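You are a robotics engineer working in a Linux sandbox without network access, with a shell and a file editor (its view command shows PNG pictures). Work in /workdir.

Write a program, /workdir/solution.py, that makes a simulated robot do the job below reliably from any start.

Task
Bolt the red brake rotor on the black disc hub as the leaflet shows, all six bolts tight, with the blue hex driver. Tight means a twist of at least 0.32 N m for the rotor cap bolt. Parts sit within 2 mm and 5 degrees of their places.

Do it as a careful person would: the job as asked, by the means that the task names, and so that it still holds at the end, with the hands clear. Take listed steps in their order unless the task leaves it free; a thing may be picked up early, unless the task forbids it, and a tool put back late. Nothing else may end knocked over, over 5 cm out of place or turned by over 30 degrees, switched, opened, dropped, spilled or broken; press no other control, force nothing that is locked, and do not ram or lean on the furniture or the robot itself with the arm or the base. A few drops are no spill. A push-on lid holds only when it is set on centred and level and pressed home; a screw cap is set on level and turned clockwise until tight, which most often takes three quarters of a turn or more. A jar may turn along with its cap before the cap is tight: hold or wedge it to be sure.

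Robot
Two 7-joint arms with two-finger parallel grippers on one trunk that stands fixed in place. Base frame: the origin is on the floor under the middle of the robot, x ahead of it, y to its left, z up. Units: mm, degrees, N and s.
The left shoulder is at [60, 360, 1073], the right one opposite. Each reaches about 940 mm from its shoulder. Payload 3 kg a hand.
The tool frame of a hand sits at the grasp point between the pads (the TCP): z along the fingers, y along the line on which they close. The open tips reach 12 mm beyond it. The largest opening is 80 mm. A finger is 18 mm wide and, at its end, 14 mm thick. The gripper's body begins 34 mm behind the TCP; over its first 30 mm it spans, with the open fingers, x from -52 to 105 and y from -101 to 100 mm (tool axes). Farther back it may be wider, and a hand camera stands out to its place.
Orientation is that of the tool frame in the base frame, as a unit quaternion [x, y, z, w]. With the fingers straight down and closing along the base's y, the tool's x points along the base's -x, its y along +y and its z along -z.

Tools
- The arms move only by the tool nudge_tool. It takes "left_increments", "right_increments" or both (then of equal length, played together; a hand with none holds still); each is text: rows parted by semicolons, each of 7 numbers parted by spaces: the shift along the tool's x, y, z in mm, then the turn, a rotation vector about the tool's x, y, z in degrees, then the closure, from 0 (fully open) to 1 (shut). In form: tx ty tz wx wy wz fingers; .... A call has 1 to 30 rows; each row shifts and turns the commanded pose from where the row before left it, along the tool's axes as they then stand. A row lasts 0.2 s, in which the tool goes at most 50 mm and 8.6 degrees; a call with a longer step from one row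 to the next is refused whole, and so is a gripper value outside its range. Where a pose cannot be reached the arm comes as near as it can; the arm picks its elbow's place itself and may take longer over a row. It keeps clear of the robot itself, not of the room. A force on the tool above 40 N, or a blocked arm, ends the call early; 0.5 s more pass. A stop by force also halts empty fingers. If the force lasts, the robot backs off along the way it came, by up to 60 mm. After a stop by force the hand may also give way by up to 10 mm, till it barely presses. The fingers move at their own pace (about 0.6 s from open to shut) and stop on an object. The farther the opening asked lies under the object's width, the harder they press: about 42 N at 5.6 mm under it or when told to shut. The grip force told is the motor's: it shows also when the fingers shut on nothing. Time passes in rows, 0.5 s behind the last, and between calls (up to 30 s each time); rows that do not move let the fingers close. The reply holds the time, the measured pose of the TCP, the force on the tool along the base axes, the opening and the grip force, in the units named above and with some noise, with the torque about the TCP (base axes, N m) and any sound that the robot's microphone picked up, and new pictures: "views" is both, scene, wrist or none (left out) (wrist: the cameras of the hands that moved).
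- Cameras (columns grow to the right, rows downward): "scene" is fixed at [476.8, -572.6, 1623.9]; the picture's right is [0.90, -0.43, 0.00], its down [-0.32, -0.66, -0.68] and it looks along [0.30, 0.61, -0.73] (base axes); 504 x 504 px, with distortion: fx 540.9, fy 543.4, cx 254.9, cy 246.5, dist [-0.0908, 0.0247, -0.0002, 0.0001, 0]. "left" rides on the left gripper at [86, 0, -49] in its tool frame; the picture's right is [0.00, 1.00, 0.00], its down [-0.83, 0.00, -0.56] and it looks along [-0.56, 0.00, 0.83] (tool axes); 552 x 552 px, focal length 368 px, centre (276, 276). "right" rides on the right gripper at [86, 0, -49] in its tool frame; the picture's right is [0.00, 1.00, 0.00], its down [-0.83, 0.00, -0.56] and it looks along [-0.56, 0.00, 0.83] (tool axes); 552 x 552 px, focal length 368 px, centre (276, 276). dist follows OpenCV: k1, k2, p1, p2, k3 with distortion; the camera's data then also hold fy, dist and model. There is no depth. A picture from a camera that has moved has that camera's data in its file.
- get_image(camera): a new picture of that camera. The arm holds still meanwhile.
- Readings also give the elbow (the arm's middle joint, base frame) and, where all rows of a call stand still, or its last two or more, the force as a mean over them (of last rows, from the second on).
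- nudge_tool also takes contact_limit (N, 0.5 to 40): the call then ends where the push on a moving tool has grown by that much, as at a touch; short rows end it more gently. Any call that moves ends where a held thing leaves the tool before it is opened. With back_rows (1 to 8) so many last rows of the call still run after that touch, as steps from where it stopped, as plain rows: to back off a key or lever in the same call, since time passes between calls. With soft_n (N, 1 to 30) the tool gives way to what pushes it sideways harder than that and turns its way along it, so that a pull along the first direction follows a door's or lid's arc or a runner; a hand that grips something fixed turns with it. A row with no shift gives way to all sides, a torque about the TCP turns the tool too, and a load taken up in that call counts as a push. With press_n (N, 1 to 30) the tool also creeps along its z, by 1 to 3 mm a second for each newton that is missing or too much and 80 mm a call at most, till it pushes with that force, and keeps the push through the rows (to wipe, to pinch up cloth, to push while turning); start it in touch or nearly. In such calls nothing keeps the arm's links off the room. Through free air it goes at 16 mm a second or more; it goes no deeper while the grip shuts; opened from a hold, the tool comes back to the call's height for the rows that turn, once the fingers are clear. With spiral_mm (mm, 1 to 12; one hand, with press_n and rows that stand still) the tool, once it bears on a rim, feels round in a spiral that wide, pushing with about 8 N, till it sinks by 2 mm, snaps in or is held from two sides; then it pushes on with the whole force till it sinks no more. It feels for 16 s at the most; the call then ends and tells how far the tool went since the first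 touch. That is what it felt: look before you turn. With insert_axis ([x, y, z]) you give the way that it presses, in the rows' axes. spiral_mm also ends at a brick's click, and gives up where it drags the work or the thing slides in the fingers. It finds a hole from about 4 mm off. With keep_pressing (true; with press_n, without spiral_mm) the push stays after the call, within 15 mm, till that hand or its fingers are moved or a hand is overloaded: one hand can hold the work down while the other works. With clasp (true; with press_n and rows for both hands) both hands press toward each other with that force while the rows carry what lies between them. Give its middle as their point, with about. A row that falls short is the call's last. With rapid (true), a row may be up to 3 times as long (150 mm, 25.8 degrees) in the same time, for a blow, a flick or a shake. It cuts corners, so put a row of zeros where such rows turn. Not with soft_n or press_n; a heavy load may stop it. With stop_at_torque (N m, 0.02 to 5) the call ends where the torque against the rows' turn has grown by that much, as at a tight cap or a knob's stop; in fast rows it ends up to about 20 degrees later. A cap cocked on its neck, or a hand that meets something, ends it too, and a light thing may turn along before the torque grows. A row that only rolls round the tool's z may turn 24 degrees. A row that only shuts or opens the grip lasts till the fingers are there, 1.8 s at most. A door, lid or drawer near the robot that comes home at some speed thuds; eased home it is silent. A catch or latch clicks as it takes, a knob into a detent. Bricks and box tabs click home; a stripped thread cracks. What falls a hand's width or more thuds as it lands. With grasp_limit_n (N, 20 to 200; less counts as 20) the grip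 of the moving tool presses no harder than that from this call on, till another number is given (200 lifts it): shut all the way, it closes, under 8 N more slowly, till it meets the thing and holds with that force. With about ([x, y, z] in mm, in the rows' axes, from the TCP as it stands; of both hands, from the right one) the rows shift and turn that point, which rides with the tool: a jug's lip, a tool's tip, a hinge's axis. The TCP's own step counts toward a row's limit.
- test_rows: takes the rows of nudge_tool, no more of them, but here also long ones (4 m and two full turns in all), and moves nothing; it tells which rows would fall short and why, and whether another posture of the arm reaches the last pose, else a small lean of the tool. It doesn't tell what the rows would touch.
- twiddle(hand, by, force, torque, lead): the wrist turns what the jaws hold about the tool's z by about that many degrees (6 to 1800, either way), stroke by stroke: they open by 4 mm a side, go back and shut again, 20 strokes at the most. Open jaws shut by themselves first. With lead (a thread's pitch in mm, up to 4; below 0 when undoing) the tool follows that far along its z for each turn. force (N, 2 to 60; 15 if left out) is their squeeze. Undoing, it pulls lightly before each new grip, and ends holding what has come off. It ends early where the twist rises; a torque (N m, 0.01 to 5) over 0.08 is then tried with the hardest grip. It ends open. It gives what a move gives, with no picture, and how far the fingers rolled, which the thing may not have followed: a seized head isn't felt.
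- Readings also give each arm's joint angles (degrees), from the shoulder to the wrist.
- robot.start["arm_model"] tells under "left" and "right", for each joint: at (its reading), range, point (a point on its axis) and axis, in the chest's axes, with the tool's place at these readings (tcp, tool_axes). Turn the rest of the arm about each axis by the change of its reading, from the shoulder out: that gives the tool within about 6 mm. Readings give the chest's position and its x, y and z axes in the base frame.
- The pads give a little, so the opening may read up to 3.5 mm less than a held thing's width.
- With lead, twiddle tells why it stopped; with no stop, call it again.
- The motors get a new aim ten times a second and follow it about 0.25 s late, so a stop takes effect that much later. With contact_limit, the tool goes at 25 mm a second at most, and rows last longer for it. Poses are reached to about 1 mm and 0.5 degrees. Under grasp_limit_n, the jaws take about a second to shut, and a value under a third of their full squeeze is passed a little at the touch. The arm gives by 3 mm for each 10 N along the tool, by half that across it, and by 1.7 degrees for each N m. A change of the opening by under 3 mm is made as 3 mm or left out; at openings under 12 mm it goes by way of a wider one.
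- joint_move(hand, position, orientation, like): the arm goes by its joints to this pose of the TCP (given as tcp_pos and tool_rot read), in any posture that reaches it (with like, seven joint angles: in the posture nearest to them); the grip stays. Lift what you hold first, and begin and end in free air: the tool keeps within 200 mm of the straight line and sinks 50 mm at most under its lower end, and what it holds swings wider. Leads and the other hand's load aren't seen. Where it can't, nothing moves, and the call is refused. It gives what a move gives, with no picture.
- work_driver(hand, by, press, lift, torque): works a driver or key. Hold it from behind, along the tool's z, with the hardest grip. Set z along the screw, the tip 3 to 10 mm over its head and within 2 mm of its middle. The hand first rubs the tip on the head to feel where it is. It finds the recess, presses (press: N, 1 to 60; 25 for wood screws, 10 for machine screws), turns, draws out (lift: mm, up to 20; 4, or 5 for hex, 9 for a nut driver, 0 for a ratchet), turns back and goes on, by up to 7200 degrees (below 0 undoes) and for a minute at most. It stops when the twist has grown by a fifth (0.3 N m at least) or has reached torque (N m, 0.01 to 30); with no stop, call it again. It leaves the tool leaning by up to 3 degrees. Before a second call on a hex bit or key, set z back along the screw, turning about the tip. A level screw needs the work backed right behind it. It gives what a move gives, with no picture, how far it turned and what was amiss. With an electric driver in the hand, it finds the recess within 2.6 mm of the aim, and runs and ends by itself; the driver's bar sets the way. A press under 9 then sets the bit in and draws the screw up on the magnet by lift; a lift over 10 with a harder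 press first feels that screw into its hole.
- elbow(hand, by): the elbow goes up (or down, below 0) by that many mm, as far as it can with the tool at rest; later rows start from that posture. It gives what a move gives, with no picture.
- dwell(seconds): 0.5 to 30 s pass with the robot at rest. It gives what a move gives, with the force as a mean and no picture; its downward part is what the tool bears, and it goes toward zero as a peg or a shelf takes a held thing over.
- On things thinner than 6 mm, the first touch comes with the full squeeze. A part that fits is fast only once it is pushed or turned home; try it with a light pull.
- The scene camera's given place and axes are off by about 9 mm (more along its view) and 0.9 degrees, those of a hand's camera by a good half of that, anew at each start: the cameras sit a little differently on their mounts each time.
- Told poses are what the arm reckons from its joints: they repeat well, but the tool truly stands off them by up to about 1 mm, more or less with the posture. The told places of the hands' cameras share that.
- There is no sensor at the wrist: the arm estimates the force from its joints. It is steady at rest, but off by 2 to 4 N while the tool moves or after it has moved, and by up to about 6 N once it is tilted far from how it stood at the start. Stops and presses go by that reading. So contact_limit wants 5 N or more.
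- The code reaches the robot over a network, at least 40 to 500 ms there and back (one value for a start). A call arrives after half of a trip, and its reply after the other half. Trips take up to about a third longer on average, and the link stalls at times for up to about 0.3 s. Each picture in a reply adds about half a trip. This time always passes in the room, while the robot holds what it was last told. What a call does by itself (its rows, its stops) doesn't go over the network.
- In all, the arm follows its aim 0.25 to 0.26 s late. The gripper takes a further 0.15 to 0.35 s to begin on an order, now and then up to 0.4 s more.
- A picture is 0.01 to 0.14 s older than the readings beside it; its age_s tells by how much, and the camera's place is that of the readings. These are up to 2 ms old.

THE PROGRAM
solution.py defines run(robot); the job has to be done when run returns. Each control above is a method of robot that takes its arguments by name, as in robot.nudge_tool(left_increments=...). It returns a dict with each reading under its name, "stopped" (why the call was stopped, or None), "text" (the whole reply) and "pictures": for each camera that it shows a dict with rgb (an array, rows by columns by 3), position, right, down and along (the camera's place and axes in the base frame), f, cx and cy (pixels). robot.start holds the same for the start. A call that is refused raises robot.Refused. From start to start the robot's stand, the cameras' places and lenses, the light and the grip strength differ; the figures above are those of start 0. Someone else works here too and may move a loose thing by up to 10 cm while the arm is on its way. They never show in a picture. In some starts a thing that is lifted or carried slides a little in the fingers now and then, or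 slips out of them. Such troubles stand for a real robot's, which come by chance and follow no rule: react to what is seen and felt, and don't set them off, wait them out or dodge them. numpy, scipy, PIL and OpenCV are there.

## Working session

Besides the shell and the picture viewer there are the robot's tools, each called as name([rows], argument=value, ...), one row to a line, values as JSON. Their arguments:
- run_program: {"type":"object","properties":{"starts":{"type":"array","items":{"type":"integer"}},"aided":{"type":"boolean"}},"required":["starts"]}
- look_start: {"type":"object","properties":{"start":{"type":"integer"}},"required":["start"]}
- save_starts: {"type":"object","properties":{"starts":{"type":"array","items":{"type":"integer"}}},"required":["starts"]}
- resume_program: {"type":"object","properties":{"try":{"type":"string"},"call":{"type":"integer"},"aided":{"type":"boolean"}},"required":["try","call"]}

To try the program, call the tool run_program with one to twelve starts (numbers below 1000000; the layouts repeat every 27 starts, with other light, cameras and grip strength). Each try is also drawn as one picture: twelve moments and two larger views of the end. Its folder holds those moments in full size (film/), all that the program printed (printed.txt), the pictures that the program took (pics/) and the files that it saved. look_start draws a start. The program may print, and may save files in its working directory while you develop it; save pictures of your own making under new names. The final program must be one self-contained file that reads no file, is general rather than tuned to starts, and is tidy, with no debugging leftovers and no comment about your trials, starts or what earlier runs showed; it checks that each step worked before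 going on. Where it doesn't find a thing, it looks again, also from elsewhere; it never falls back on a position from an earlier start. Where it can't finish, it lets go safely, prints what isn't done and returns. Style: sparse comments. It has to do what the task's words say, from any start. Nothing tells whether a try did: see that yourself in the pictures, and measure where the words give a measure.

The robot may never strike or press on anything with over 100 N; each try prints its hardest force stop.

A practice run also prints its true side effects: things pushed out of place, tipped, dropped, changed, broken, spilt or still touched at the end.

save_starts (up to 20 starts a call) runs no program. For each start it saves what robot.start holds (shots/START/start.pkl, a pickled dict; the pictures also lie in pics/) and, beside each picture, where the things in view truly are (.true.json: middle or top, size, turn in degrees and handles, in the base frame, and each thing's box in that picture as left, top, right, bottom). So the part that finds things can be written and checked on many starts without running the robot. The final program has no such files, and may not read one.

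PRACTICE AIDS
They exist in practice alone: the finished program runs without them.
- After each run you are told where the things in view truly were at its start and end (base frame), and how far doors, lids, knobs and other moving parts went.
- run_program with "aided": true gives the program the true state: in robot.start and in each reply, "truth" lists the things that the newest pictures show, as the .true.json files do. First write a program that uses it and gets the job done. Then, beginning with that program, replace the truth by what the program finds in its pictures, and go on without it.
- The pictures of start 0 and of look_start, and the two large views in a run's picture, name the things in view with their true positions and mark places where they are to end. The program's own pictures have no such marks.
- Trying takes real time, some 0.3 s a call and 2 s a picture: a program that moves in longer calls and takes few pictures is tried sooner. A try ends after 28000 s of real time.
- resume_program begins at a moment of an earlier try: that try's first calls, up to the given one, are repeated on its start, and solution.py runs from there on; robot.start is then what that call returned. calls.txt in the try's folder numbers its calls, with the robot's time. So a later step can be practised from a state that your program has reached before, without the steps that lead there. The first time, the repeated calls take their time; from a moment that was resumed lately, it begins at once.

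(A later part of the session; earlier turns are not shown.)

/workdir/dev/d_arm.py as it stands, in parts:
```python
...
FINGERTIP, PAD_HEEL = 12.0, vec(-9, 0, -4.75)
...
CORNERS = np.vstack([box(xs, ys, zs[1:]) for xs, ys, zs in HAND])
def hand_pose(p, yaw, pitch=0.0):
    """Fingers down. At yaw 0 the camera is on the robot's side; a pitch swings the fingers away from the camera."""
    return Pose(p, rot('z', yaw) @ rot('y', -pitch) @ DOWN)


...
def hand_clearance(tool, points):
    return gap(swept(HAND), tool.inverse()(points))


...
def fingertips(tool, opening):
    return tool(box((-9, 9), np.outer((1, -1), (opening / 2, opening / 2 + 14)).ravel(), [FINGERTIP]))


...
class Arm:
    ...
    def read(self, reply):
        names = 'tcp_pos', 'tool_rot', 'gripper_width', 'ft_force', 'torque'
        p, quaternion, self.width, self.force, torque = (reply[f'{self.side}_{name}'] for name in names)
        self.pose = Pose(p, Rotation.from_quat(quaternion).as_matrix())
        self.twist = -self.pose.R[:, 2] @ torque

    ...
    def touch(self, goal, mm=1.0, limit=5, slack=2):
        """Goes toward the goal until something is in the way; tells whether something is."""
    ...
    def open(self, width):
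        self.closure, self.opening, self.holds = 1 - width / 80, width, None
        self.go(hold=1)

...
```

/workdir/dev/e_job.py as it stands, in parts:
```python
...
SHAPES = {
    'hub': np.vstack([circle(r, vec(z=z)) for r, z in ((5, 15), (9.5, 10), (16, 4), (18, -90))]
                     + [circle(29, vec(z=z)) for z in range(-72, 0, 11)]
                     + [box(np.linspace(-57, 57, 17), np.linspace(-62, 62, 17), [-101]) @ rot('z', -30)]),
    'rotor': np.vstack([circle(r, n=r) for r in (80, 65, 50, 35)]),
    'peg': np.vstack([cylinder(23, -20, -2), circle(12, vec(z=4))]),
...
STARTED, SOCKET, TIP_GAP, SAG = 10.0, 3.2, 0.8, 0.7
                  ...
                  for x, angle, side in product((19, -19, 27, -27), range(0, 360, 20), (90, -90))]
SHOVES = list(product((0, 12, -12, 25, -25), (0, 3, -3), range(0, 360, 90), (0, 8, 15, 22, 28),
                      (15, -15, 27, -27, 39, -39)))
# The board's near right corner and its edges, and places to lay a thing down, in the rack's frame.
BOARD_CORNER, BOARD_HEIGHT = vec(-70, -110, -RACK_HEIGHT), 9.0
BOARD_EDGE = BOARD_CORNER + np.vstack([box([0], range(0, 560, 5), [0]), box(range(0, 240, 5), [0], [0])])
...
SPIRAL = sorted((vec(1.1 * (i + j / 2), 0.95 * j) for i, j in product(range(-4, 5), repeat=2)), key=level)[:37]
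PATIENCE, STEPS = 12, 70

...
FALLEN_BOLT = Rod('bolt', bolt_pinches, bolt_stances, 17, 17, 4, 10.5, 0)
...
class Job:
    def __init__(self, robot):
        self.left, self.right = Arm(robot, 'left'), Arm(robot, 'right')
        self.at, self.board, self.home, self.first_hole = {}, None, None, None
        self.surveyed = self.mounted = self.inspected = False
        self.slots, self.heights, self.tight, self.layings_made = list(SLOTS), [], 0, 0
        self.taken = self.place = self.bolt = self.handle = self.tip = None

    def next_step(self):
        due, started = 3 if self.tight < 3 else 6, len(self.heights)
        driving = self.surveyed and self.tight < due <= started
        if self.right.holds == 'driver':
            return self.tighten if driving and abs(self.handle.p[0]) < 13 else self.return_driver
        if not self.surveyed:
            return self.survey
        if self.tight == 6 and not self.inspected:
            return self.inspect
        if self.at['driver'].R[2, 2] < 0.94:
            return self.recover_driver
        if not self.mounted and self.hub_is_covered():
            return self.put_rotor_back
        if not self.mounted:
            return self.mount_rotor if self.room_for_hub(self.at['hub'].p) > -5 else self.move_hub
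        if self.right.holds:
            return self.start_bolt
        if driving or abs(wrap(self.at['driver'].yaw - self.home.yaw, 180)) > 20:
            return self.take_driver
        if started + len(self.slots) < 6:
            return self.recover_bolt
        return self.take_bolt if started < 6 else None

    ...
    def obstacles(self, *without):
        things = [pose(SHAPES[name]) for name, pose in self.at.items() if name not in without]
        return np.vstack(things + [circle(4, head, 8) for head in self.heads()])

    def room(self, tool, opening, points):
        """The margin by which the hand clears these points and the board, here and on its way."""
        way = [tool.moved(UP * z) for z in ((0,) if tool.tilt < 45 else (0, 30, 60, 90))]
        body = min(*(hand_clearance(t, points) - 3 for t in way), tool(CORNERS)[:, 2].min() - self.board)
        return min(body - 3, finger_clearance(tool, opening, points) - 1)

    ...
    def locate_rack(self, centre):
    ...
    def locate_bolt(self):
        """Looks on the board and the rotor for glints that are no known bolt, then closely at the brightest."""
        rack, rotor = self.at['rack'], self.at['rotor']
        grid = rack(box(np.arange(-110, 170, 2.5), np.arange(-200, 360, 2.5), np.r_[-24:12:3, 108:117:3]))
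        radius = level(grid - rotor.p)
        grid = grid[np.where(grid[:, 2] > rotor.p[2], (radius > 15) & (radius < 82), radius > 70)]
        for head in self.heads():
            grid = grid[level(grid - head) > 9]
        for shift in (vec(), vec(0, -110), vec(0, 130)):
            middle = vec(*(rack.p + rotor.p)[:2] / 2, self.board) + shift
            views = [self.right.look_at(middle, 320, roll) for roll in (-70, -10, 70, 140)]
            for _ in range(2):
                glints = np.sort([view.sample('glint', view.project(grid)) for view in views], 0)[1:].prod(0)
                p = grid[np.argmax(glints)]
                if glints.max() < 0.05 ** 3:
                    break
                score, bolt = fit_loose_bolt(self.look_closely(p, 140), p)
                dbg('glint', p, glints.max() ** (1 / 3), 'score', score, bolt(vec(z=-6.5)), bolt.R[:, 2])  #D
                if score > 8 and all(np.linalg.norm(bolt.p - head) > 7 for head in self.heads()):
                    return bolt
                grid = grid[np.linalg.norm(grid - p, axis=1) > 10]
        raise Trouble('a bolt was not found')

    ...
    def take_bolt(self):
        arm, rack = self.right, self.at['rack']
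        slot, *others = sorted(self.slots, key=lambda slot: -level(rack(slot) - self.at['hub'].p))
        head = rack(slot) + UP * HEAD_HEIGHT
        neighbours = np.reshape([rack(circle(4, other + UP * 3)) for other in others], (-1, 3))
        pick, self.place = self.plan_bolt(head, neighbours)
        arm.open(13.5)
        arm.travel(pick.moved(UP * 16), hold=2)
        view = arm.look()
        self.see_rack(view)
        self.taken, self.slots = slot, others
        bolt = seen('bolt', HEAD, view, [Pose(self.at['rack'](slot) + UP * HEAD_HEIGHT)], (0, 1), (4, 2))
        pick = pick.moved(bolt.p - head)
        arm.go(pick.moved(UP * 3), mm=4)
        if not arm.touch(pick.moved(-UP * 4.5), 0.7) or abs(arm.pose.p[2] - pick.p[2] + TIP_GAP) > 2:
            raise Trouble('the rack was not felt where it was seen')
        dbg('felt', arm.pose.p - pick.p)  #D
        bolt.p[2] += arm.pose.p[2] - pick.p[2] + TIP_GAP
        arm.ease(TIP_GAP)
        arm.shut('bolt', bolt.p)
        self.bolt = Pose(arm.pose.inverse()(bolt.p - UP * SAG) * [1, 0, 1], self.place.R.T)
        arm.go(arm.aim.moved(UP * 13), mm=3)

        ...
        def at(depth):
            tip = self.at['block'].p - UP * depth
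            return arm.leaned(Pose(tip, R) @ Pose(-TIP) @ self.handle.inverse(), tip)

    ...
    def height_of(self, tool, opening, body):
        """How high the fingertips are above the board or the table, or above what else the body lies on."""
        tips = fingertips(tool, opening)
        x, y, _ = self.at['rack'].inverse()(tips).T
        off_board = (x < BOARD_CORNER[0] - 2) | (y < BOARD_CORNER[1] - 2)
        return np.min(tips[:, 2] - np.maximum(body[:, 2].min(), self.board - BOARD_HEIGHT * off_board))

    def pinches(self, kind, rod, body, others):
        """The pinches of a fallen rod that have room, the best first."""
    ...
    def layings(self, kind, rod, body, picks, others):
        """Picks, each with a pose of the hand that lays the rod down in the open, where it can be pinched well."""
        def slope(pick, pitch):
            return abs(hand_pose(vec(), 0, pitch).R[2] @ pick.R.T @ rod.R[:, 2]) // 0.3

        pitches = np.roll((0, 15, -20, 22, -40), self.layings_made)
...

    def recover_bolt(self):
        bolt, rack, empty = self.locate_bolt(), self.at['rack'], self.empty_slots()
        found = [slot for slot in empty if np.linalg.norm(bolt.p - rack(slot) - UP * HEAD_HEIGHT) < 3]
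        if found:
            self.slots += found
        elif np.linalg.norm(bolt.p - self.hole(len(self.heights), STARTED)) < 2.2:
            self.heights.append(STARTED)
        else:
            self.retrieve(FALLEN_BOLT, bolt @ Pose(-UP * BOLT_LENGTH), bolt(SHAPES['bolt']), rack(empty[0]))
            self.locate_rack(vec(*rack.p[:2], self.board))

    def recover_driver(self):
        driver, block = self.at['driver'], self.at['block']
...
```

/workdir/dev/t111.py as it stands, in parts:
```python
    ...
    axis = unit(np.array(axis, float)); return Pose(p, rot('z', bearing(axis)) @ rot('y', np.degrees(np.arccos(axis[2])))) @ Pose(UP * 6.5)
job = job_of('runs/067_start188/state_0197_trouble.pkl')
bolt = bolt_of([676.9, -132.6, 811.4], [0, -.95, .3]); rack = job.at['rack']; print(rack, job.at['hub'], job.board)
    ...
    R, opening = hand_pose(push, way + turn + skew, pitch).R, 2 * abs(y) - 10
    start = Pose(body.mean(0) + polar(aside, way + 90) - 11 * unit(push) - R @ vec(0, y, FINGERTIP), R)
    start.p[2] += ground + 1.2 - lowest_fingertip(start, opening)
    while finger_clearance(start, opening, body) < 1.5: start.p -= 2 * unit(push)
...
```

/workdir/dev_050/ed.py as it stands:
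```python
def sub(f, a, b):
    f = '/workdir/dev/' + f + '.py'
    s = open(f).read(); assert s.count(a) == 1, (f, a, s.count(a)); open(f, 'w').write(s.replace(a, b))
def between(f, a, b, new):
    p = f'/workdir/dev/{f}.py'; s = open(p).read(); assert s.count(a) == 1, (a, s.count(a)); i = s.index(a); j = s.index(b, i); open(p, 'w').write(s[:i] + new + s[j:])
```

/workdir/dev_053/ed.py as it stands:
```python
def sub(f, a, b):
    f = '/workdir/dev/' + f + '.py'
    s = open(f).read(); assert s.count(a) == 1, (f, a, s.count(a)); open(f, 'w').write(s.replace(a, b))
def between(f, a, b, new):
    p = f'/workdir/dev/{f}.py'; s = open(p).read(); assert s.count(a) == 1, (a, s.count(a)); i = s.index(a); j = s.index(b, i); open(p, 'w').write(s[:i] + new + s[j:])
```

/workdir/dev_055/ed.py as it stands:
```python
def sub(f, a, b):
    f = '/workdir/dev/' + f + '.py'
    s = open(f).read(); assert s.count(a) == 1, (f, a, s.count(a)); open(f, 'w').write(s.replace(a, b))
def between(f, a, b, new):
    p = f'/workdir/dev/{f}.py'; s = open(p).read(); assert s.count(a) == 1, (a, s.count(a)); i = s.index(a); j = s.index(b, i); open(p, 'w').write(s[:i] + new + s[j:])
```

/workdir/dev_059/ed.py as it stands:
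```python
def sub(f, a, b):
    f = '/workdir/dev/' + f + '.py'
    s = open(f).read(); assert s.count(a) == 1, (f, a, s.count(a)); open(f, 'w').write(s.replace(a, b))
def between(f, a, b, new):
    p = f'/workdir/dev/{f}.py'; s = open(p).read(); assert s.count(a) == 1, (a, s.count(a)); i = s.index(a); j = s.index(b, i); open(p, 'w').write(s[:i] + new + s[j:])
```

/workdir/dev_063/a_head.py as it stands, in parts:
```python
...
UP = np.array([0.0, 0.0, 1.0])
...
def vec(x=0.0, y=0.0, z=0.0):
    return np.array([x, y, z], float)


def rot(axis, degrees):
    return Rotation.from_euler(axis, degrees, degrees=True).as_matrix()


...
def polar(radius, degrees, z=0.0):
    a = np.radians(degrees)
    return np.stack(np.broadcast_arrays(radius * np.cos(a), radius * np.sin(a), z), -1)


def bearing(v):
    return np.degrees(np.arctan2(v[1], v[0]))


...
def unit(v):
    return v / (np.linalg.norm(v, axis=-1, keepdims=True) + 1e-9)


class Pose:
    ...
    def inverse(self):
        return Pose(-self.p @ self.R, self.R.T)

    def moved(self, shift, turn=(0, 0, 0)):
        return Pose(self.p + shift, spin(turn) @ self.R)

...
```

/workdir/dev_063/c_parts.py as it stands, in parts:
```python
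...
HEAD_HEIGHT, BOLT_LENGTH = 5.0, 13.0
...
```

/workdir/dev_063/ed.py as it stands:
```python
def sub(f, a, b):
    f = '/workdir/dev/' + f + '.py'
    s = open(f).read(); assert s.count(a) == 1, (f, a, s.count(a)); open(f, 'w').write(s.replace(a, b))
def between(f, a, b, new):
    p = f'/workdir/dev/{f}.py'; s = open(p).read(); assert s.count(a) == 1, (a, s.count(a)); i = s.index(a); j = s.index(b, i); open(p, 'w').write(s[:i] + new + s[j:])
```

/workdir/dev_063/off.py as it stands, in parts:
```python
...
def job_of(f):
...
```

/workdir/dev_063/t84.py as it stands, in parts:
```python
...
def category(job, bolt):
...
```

```bash
cd /workdir && python3 - <<'EOF'
exec(open('/workdir/dev/ed.py').read())
sub('e_job', """SHOVES = list(product((0, 12, -12, 25, -25), (0, 3, -3), range(0, 360, 90), (0, 8, 15, 22, 28),
                      (15, -15, 27, -27, 39, -39)))""",
"""SHOVES = [(*way, *hand) for way in (*product((0, 12, -12, 25, -25), (0, 3, -3)), (0, 5), (0, -5))
          for hand in product(range(0, 360, 90), (0, 8, 15, 22, 28), (15, -15, 27, -27, 39, -39))]""")
sub('e_job', """            start = Pose(body.mean(0) + polar(aside, way + 90) - 11 * unit(push) - R @ vec(0, y, FINGERTIP), R)
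""", """            low_part = R @ vec(pitch / 5, y, FINGERTIP)
            start = Pose(body.mean(0) + polar(aside, way + 90) - 11 * unit(push) - low_part, R)
""")
sub('e_job', """            return abs(hand_pose(vec(), 0, pitch).R[2] @ pick.R.T @ rod.R[:, 2]) // 0.3
""", """            return max(0.3, abs(hand_pose(vec(), 0, pitch).R[2] @ pick.R.T @ rod.R[:, 2])).__round__(1)
""".replace("max(0.3, abs(hand_pose(vec(), 0, pitch).R[2] @ pick.R.T @ rod.R[:, 2])).__round__(1)", "max(0.3, round(abs(hand_pose(vec(), 0, pitch).R[2] @ pick.R.T @ rod.R[:, 2]), 1))"))
sub('e_job', """        if not arm.touch(pick.moved(-UP * 4.5), 0.7) or abs(arm.pose.p[2] - pick.p[2] + TIP_GAP) > 2:""",
"""        if not arm.touch(pick.moved(-UP * 6), 0.7) or abs(arm.pose.p[2] - pick.p[2] + TIP_GAP) > 3:""")
sub('e_job', """np.arange(-110, 170, 2.5), np.arange(-200, 360, 2.5)""", """np.arange(-110, 170, 2.5), np.arange(-280, 360, 2.5)""")
sub('e_job', """        for shift in (vec(), vec(0, -110), vec(0, 130)):""", """        for shift in (vec(), vec(0, -130), vec(0, 130), vec(0, -250)):""")
sub('e_job', "PATIENCE, STEPS = 12, 70", "PATIENCE, STEPS = 12, 60")
sub('e_job', """        if started + len(self.slots) < 6:
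            return self.recover_bolt""", """        if started + len(self.slots) < 6 and not (self.slots and self.bolt_can_wait):
            return self.recover_bolt""")
sub('e_job', "self.surveyed = self.mounted = self.inspected = False", "self.surveyed = self.mounted = self.inspected = self.bolt_can_wait = False")
sub('e_job', """    def recover_bolt(self):
        bolt, rack""", """    def recover_bolt(self):
        \"\"\"If this fails, the bolts that are left in the rack go first.\"\"\"
        self.bolt_can_wait = True
        bolt, rack""")
sub('e_job', """            self.locate_rack(vec(*rack.p[:2], self.board))
""", """            self.locate_rack(vec(*rack.p[:2], self.board))
        self.bolt_can_wait = False
""")
EOF
cat > dev/t112.py <<'EOF'
exec(open('/workdir/dev/t84.py').read())
def bolt_of(p, axis):
    axis = unit(np.array(axis, float)); return Pose(p, rot('z', bearing(axis)) @ rot('y', np.degrees(np.arccos(axis[2])))) @ Pose(UP * 6.5)
for st, p, a in (('188/state_0197_trouble', [676.9, -132.6, 811.4], [0, -.95, .3]), ('194/state_0407_trouble', [679.2, -134.6, 810.1], [0, -1, 0]), ('194/state_0407_trouble', [678, -134.6, 812.1], [0, -1, 0]),
                 ('184/state_0090_trouble', [703.1, -153.9, 812.5], [.7, .5, .4]), ('191/state_0159_trouble', [679.7, -51.6, 814.9], [0, 0, 1])):
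    job = job_of(f'runs/067_start{st}.pkl'); print(st, category(job, bolt_of(p, a)))
job = job_of(sorted(glob.glob('runs/067_start190/state_02*'))[-1]); rack = job.at['rack']
for p in ([609.6, -306.4, 805.5], [589.4, -237.3, 814.8]):
  for k in range(3):
    job.layings_made = k
    bolt = bolt_of(p, [0, 0.01, -1]); others = np.vstack([job.obstacles(), rack(BOARD_EDGE)])
    rod, body = bolt @ Pose(-UP * BOLT_LENGTH), bolt(SHAPES['bolt'])
    picks = job.pinches(FALLEN_BOLT, rod, body, others); t = time.time()
    pick, place = next(job.layings(FALLEN_BOLT, rod, body, picks, others))
    print(pick, place, (place @ pick.inverse() @ rod).tilt, time.time() - t)
EOF
python3 dev/t112.py
```

```text
188/state_0197_trouble ('SHOVE', 0)
194/state_0407_trouble ('NONE', 0)
194/state_0407_trouble ('NONE', 0)
184/state_0090_trouble ('LAY', 1)
191/state_0159_trouble ('NONE', 0)
<609.60 -303.25 813.70 y-90.00 t15.00> <609.81 -300.31 813.83 y-30.00 t20.00> 34.42705557305365 24.62298274040222
<609.60 -303.25 813.70 y-90.00 t15.00> <609.81 -300.31 813.83 y-30.00 t20.00> 34.42705557305365 23.320026636123657
<609.60 -303.25 813.70 y-90.00 t15.00> <609.81 -300.31 813.83 y-30.00 t20.00> 34.42705557305365 22.54075336456299
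<589.40 -242.76 820.78 y-90.00 t0.00> <609.81 -300.31 814.42 y120.00 t20.00> 19.42705557305364 0.7074229717254639
<589.40 -242.76 820.78 y-90.00 t0.00> <609.81 -300.31 814.42 y120.00 t20.00> 19.42705557305364 0.6901118755340576
<589.40 -242.76 820.78 y-90.00 t0.00> <609.81 -300.31 814.42 y120.00 t20.00> 19.42705557305364 0.8074748516082764
```

```bash
cd /workdir && python3 - <<'EOF'
exec(open('/workdir/dev/ed.py').read())
sub('e_job', """    def room(self, tool, opening, points):
        \"\"\"The margin by which the hand clears these points and the board, here and on its way.\"\"\"
        way = [tool.moved(UP * z) for z in ((0,) if tool.tilt < 45 else (0, 30, 60, 90))]
        body = min(*(hand_clearance(t, points) - 3 for t in way), tool(CORNERS)[:, 2].min() - self.board)
""", """    def above_ground(self, points):
        \"\"\"The least height of these points over the board or, beside it, over the table.\"\"\"
        off_board = np.any(self.at['rack'].inverse()(points)[:, :2] < BOARD_CORNER[:2] - 2, 1)
        return np.min(points[:, 2] - self.board + BOARD_HEIGHT * off_board)

    def room(self, tool, opening, points):
        \"\"\"The margin by which the hand clears these points and the ground, here and on its way.\"\"\"
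        way = [tool.moved(UP * z) for z in ((0,) if tool.tilt < 45 else (0, 30, 60, 90))]
        body = min(*(hand_clearance(t, points) - 3 for t in way), self.above_ground(tool(CORNERS)))
""")
sub('e_job', """        \"\"\"How high the fingertips are above the board or the table, or above what else the body lies on.\"\"\"
        tips = fingertips(tool, opening)
        x, y, _ = self.at['rack'].inverse()(tips).T
        off_board = (x < BOARD_CORNER[0] - 2) | (y < BOARD_CORNER[1] - 2)
        return np.min(tips[:, 2] - np.maximum(body[:, 2].min(), self.board - BOARD_HEIGHT * off_board))
""", """        \"\"\"How high the fingertips are above the ground, or above what else the body lies on.\"\"\"
        tips = fingertips(tool, opening)
        return min(self.above_ground(tips), tips[:, 2].min() - body[:, 2].min())
""")
EOF
python3 dev/t112.py | tail -6; sed -e "s#runs/067_start188/state_0197_trouble#runs/067_start194/state_0407_trouble#; s/\[676.9, -132.6, 811.4\], \[0, -.95, .3\]/[678, -134.6, 812.1], [0, -1, 0]/; s/R @ vec(0, y, FINGERTIP)/R @ vec(pitch\/5, y, FINGERTIP)/" dev/t111.py > dev/t113.py; python3 dev/t113.py | head -14
```

```text
<609.60 -304.44 814.28 y-90.00 t22.00> <609.81 -300.31 814.46 y120.00 t40.00> 61.42705557305364 0.1729423999786377
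<609.60 -304.44 814.28 y-90.00 t22.00> <609.81 -300.31 814.46 y120.00 t40.00> 61.42705557305364 0.17418575286865234
<609.60 -304.44 814.28 y-90.00 t22.00> <609.81 -300.31 814.46 y120.00 t40.00> 61.42705557305364 0.17551469802856445
<589.40 -242.76 820.78 y90.00 t0.00> <609.81 -300.31 814.46 y120.00 t40.00> 40.572944426946336 0.27956318855285645
<589.40 -242.76 820.78 y90.00 t0.00> <609.81 -300.31 814.46 y120.00 t40.00> 40.572944426946336 0.28398847579956055
<589.40 -242.76 820.78 y90.00 t0.00> <609.81 -300.31 814.46 y120.00 t40.00> 40.572944426946336 0.28319764137268066
<689.97 -151.78 826.52 y-0.08 t0.00> <652.07 45.13 928.15 y-30.04 t0.00> 808.523787059363
808.1
----
[-0.3  9.5  0.7  1.   0.  -5.  90.   0.  27. ]
[ -0.3   9.5   0.7   1.    0.   -5.  270.    0.  -27. ]
[-0.4 21.5  0.6  1.   0.  -5.  90.   0.  39. ]
[ -0.4  11.2   0.6   1.    0.   -5.  270.    0.  -39. ]
[-1.  25.3  0.   1.  12.  -3.  90.  22.  39. ]
[-1.  24.8  0.   1.  12.  -3.  90.  28.  39. ]
[-1.  24.2  0.   1.  12.  -3.  90.  15.  39. ]
[-1.  24.1  0.   1.  12.   0.  90.  22.  39. ]
[-1.  23.3  0.   1.  12.   0.  90.  28.  39. ]
[ -1.  23.   0.   1. -25.   3.  90.   0.  39.]
[-1. 23.  0.  1. 12.  3. 90. 22. 39.]
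```

```bash
cd /workdir; ls; cat build.sh; wc -l dev/{a_head,b_vis,c_parts,d_arm,e_job,z_debug}.py; cat dev/a_head.py dev/b_vis.py
```

```text
build.sh
dev
dev_018
dev_024
dev_031
dev_032
dev_033
dev_041
dev_047
dev_050
dev_053
dev_055
dev_059
dev_063
pics
resume.sh
runs
shots
solution.py
start0
v
#!/bin/bash
# build.sh [final | extra files]
cd /workdir
if [ "$1" = final ]; then cat dev/{a_head,b_vis,c_parts,d_arm,e_job}.py | grep -v '#D$' > solution.py
else cat dev/{a_head,b_vis,c_parts,d_arm,e_job,z_debug}.py "$@" > solution.py; fi
python3 -c "import ast;ast.parse(open('solution.py').read())" && wc -l solution.py
   84 dev/a_head.py
  299 dev/b_vis.py
  157 dev/c_parts.py
  236 dev/d_arm.py
  957 dev/e_job.py
   98 dev/z_debug.py
 1831 total
"""Bolts the brake rotor on the disc hub: the left arm sets the rotor, the right arm fits and drives the bolts."""
from collections import namedtuple
from contextlib import suppress
from itertools import islice, product

import cv2
import numpy as np
from scipy.ndimage import map_coordinates
from scipy.optimize import differential_evolution, least_squares
from scipy.spatial.distance import cdist
from scipy.spatial.transform import Rotation

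UP = np.array([0.0, 0.0, 1.0])
DOWN = np.diag([-1.0, 1.0, -1.0])


class Trouble(Exception):
    pass


class Stuck(Trouble):
    pass


def vec(x=0.0, y=0.0, z=0.0):
    return np.array([x, y, z], float)


def rot(axis, degrees):
    return Rotation.from_euler(axis, degrees, degrees=True).as_matrix()


def spin(vector):
    return Rotation.from_rotvec(vector, degrees=True).as_matrix()


def polar(radius, degrees, z=0.0):
    a = np.radians(degrees)
    return np.stack(np.broadcast_arrays(radius * np.cos(a), radius * np.sin(a), z), -1)


def bearing(v):
    return np.degrees(np.arctan2(v[1], v[0]))


def level(v):
    return np.hypot(v[..., 0], v[..., 1])


def wrap(angle, period=360.0):
    return (angle + period / 2) % period - period / 2


def unit(v):
    return v / (np.linalg.norm(v, axis=-1, keepdims=True) + 1e-9)


class Pose:
    def __init__(self, p, R=np.eye(3)):
        self.p, self.R = np.array(p, float), np.array(R, float)

    def __call__(self, points):
        return np.asarray(points, float) @ self.R.T + self.p

    def __matmul__(self, other):
        return Pose(self(other.p), self.R @ other.R)

    def inverse(self):
        return Pose(-self.p @ self.R, self.R.T)

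    def moved(self, shift, turn=(0, 0, 0)):
        return Pose(self.p + shift, spin(turn) @ self.R)

    @property
    def yaw(self):
        return bearing(self.R[:, 0])

    @property
    def tilt(self):
        return np.degrees(np.arccos(min(1.0, abs(self.R[2, 2]))))


def upright(p, yaw):
    return Pose(p, rot('z', yaw))


# ---------------------------------------------------------------- pictures

CHANNELS = {'light': (.33, .34, .33), 'dark': (-.33, -.34, -.33), 'red': (1, -.7, -.3), 'blue': (-.7, -.3, 1),
            'wood': (1, -.3, -.7), 'cool': (0, .5, .5), 'crimson': (1, -1.5, .5)}
CAMERA = Pose([86, 0, -48.9], Rotation.from_matrix([[0, -.8271, -.5621], [1, 0, 0], [0, -.5621, .8271]]).as_matrix())


class View:
    """A hand camera's picture. mount, the camera's offset from its nominal place, is shared by its pictures."""

    def __init__(self, picture, tcp, mount, opening):
        axes = np.array([picture['right'], picture['down'], picture['along']]).T
        self.tool = Pose(tcp, Rotation.from_matrix(axes).as_matrix() @ CAMERA.R.T)
        self.nominal = self.tool @ CAMERA
        self.rgb = picture['rgb'].astype(np.float32)
        self.f, self.centre = picture['f'], np.array([picture['cx'], picture['cy']]) - 0.5
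        self.mount, self.opening = mount, opening
        self.cache = {'all': np.ones(self.rgb.shape[:2], np.float32)}
        self.hide_fingers()

    def hide_fingers(self):
        self.cache['free'] = self.cache['all'].copy()
        for side in (1, -1):
            for ys, zs in (((-.5, 15), (-5, 12)), ((8, 30), (-34, -4))):
                self.hide(self.tool(box((-9.5, 9.5), side * (self.opening / 2 + np.array(ys)), zs)))

    def hide(self, solid):
        cv2.fillConvexPoly(self.cache['free'], cv2.convexHull(self.project(solid).astype(np.int32)), 0)

    def camera(self, mount=None):
        mount = self.mount if mount is None else mount
        return self.nominal @ Pose(mount[:3], spin(mount[3:]))

    def project(self, points, mount=None):
        q = self.camera(mount).inverse()(points)
        return q[..., :2] / np.maximum(q[..., 2:], 1.0) * self.f + self.centre

    def channel(self, name):
        if name not in self.cache:
            if name in CHANNELS:
                image = cv2.GaussianBlur(self.rgb @ np.float32(CHANNELS[name]), (0, 0), 0.7)
            elif name == 'black':
                light = self.channel('light')
                image = np.clip(2.6 - 3 * light / np.median(light), 0, 1)
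            elif name == 'log':
                image = np.log(self.channel('light') + 8)
            elif name == 'colour':
                image = np.log(cv2.GaussianBlur(self.rgb, (0, 0), 0.7) + 15)
            elif name == 'glint':
                steel = self.channel('colour').min(2)
                bars = (np.uint8(stencil([(oblong(12.5, 0.5), 1)], 12, 1, yaw) > 0.5) for yaw in range(0, 180, 15))
                broad = np.max([cv2.morphologyEx(steel, cv2.MORPH_OPEN, bar) for bar in bars], 0)
                image = cv2.GaussianBlur(np.clip(steel - broad - 0.1, 0, 0.5), (0, 0), 3) * self.channel('free')
            elif name == 'gloom':
                image = -60 * self.channel('log')
            else:
                image = self.channel(name[:-4]) / (self.channel('light') + 15)
            self.cache[name] = image
        return self.cache[name]

    def sample(self, name, uv):
        return map_coordinates(self.channel(name), [uv[..., 1], uv[..., 0]], order=1)

    def plan(self, name, centre, half, step):
        """The level plane through centre as seen from above (rows along y), and where the picture covers it."""
        axis = np.arange(-half, half + step / 2, step)
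        grid = np.dstack([*np.meshgrid(axis, axis), np.zeros((len(axis),) * 2)]) + centre
        uv = self.project(grid).astype(np.float32)
        image, free = (cv2.remap(self.channel(n), uv[..., 0], uv[..., 1], cv2.INTER_LINEAR) for n in (name, 'free'))
        return image, free > 0.99


class Edge:
    """A closed flat outline, counterclockwise round where the channel is high, on a wall that deep."""

    def __init__(self, points, channel, wall=0.0, step=4.0):
        ring = np.vstack([points, points[:1]])
        s = np.r_[0, np.cumsum(np.linalg.norm(np.diff(ring, axis=0), axis=1))]
        at = np.linspace(0, s[-1], max(6, int(s[-1] / step)), endpoint=False) + 0.3

        def on_ring(d):
            return np.stack([np.interp(d, s, ring[:, i], period=s[-1]) for i in range(3)], -1)

        self.points, self.tangents = on_ring(at), unit(on_ring(at + step / 4) - on_ring(at - step / 4))
        self.channel, self.wall = channel, wall

    def samples(self, camera):
        outward = np.cross(self.tangents, UP)
        sight = self.points - camera.p
        shows_wall = np.sum(outward * sight, 1) < 0
        normals = unit(np.cross(sight, self.tangents))
        return self.points - np.outer(shows_wall, UP) * self.wall, normals


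class Solid:
    """A convex body on which the channel is high; it is seen by its silhouette."""

    def __init__(self, points, channel, step=4.0):
        self.points, self.channel, self.step = np.reshape(points, (-1, 3)), channel, step

    def samples(self, camera):
        q = camera.inverse()(self.points)
        hull = cv2.convexHull(np.float32(q[:, :2] / np.maximum(q[:, 2:], 1.0)), returnPoints=False).ravel()
        ring = self.points[np.r_[hull, hull[0]]]
        s = np.r_[0, np.cumsum(np.linalg.norm(np.diff(ring, axis=0), axis=1))]
        at = np.arange(self.step / 2, s[-1], self.step)
        points = np.stack([np.interp(at, s, ring[:, i]) for i in range(3)], -1)
        tangents = np.diff(ring, axis=0)[np.searchsorted(s, at) - 1]
        return points, unit(np.cross(tangents, points - camera.p))


class Line:
    """A straight edge; the channel falls toward outward."""

    def __init__(self, start, end, outward, channel, n=10):
        self.points, self.outward, self.channel = np.linspace(start, end, n), outward, channel

    def samples(self, camera):
        normals = unit(np.cross(self.points - camera.p, self.points[-1] - self.points[0]))
        return self.points, normals * np.sign(normals @ self.outward)[:, None]


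def circle(radius, centre=(0, 0, 0), n=24):
    return polar(radius, np.arange(n) * 360 / n) + centre


def cylinder(radius, low, high, centre=(0, 0, 0)):
    return np.vstack([circle(radius, vec(z=z) + centre) for z in (low, high)])


def oblong(x, y):
    return np.array([[-x, -y, 0], [x, -y, 0], [x, y, 0], [-x, y, 0]], float)


def box(xs, ys, zs):
    return np.stack(np.meshgrid(xs, ys, zs, indexing='ij'), -1).reshape(-1, 3).astype(float)


def find_edges(view, model, pose, reach, within='free'):
    """Model points in view, their normals in the picture, and the best edge within reach pixels of each."""
    camera = pose.inverse() @ view.camera()
    offsets = np.arange(-reach - 1.5, reach + 1.6, 0.5)
    found = []
    for channel in sorted({piece.channel for piece in model}):
        points, normals = map(np.vstack, zip(*(piece.samples(camera) for piece in model if piece.channel == channel)))
        uv = view.project(pose(points))
        normals = unit((normals @ camera.R)[:, :2])
        line = uv[:, None] + offsets[:, None] * normals[:, None]
        seen = view.sample(within, line[:, [0, -1]]).min(1) > 0.99
        points, normals, uv, line = points[seen], normals[seen], uv[seen], line[seen]
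        profile = view.sample(channel, line)
        fall, inner = profile[:, :-4] - profile[:, 4:], offsets[2:-2]
        peaks = (fall[:, 1:-1] >= fall[:, :-2]) & (fall[:, 1:-1] > fall[:, 2:])
        best = np.argmax(peaks * fall[:, 1:-1] * np.exp(-0.5 * (inner[1:-1] / reach) ** 2), 1) + 1
        row = np.arange(len(best))
        a, b, c = fall[row, best - 1], fall[row, best], fall[row, best + 1]
        offset = inner[best] + 0.25 * (a - c) / np.minimum(a - 2 * b + c, -1e-6)
        weight = peaks[row, best - 1] * np.clip((b - 2) / (4 + 0.1 * view.sample('light', uv)), 0, 1)
        found.append(np.c_[points, normals, uv + np.clip(offset, -reach, reach)[:, None] * normals, weight])
    return np.vstack(found)


LEVEL, FLAT, FREE = (0, 1, 2, 5), (0, 1, 5), (0, 1, 2, 3, 4, 5)


def pad_outline(opening):
    edges = [((8.7, 9.55, -3), (8.7, 9.5, 9.5), (0, 1, 0)), ((-7.5, 8, -4.75), (7.5, 8, -4.75), (0, 1, 0)),
             ((8.7, 7.5, 11.06), (8.7, 1.5, 11.06), (0, 0, 1)), ((-8.7, 1.5, -4.3), (-8.7, 6.5, -4.3), (-1, 0, 0))]
    return [Line(*((np.add(p, vec(y=opening / 2)) * side) for p in (a, b)), np.multiply(out, side), 'dark')
            for side in ([1, 1, 1], [1, -1, 1]) for a, b, out in edges]


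def softened(miss, scale):
    return np.sign(miss) * scale * np.sqrt(np.log1p((miss / scale) ** 2))


def misses(view, pose, edges, mount=None):
    return np.sum((view.project(pose(edges[:, :3]), mount) - edges[:, 5:7]) * edges[:, 3:5], 1)


def match(model, views, pose):
    """The share of the outline that lies on edges, in the picture where it is least."""
    found = [(v, find_edges(v, model, pose, 2)) for v in views]
    return min(np.sum((abs(misses(v, pose, e)) < 1) & (e[:, 7] > 0.25)) / max(len(e), 10) for v, e in found)


def mean_match(model, views, pose):
    return np.mean([match(model, [view], pose) for view in views])


def fit(model, views, pose, free=LEVEL, reaches=(6, 4, 2.5, 2), calibrate=False):
    """Refines the free parts of a pose and, on request, the camera's mount."""
    mount, n = views[0].mount, len(free)

    def changed(x):
        step = np.zeros(6)
        step[list(free)] = x[:n]
        return pose.moved(step[:3], step[3:])

    def cost(x):
        at, trial = changed(x), mount + x[n:] if calibrate else None
        miss = np.concatenate([misses(v, fixed or at, e, trial) for v, fixed, e in found])
        prior = trial / np.repeat([5, .5 if model else .01], 3) if calibrate else []
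        return np.r_[softened(miss, reach / 4) * np.sqrt(weights), prior, x[:n] * 0.02]

    for reach in reaches:
        found = [(v, None, find_edges(v, model, pose, reach)) for v in views if model]
        if calibrate:
            found += [(v, v.tool, find_edges(v, pad_outline(v.opening), v.tool, reach, 'all')) for v in views]
        weights = np.concatenate([e[:, 7] for _, _, e in found])
        if weights.sum() < 4:
            break
        x = least_squares(cost, np.zeros(n + 6 * calibrate), x_scale='jac', max_nfev=15).x
        pose = changed(x)
        if calibrate:
            mount += x[n:]
    return pose


def seat_camera(views):
    """Finds the camera's place on its mount from the finger pads, which stay put while the background changes."""
    view = views[0]
    points, normals = map(np.vstack, zip(*(line.samples(CAMERA) for line in pad_outline(view.opening))))
    across = 3 * unit((normals @ CAMERA.R)[:, :2])

    def contrast(shifts):
        q = CAMERA.inverse()(points) - shifts[:, None]
        uv = np.float32(q[..., :2] / q[..., 2:] * view.f + view.centre)
        step = np.mean([v.sample('log', uv + across) - v.sample('log', uv - across) for v in views], 0)
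        step = np.clip(step, -.2, 1) * (abs(uv - view.centre).max(2) < view.centre[0] - 4)
        step = step.reshape(len(shifts), 8, -1).mean(2)
        return step[:, [0, 1, 4, 5]].min(1) + 2 * step.mean(1)

    layers = np.stack([box(range(-18, 19), range(-18, 19), [z]) for z in range(-22, 23)])
    view.mount[:] = *layers.reshape(-1, 3)[np.argmax([contrast(layer) for layer in layers])], 0, 0, 0
    fit([], views, view.tool, (), calibrate=True)
    for v in views:
        v.hide_fingers()


def stencil(polygons, half, step, yaw):
    """A plan-view template from (outline, value) pairs."""
    fine, size = step / 4, int(half / step) * 2 + 1
    image = np.zeros((size * 4,) * 2, np.float32)
    for outline, value in polygons:
        pixels = (outline @ rot('z', yaw).T)[:, :2] / fine + size * 2 - 0.5
        cv2.fillPoly(image, [np.round(pixels).astype(np.int32)], value)
    return cv2.resize(image, (size, size), interpolation=cv2.INTER_AREA)


def correlate(image, template):
    return cv2.filter2D(np.float32(image), -1, np.float32(template), borderType=cv2.BORDER_CONSTANT)


def peak(score, centre, step):
    row, column = np.unravel_index(np.argmax(score), score.shape)
    return score[row, column], centre + vec(column - score.shape[1] // 2, row - score.shape[0] // 2) * step


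def densest(views, mark, size, centre, half):
    """The point of a box round which all the pictures show most of a mark: a channel and its least value."""
    grid = centre + box(*(np.arange(-h, h + 1, 8) for h in half))
    score = 1.0
    for view in views:
        blur = size * view.f / np.linalg.norm(view.camera().p - centre)
        view.cache['density'] = cv2.GaussianBlur(np.float32(view.channel(mark[0]) > mark[1]), (0, 0), blur)
        score = score * (view.sample('density', view.project(grid)) + 0.01)
    return Pose(grid[np.argmax(score)]) if score.max() > 0.05 ** len(views) else None


def evolve(cost, bounds, rounds, seed=0):
    return differential_evolution(cost, bounds, maxiter=rounds, popsize=rounds, tol=0, recombination=0.9, seed=seed,
                                  polish=False, updating='deferred', vectorized=True)


def hunt(views, sketch, centre, half, tilt, yaw):
    """The pose, however tilted, that lays a sketch's points on their marks, or beside them where it says so."""
    maps = []
    for view in views:
        for points, (channel, least), on in sketch:
            marked = view.channel(channel) > least
            image = np.sqrt(cv2.distanceTransform(np.uint8(~marked), cv2.DIST_L2, 3)) if on else 3 * marked
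            maps.append((view, points, np.float32(np.where(view.channel('free'), image, 1))))

    def turns(x):
        return spin(x[:, 3:] * [1, 1, 0]) @ spin(x[:, 3:] * [0, 0, 1])

    def cost(x):
        R, total = turns(x.T).transpose(0, 2, 1), 0
        for view, points, image in maps:
            uv = np.float32(view.project(points @ R + x.T[:, None, :3] + centre))
            total += cv2.remap(image, uv[..., 0], uv[..., 1], cv2.INTER_LINEAR, borderValue=3).mean(1)
        return total

    bounds = [(-b, b) for b in (half, half, half, tilt, tilt, yaw)]
    x = min((evolve(cost, bounds, 70, seed) for seed in range(2)), key=lambda result: result.fun).x
    return Pose(centre + x[:3], turns(x[None])[0])
```

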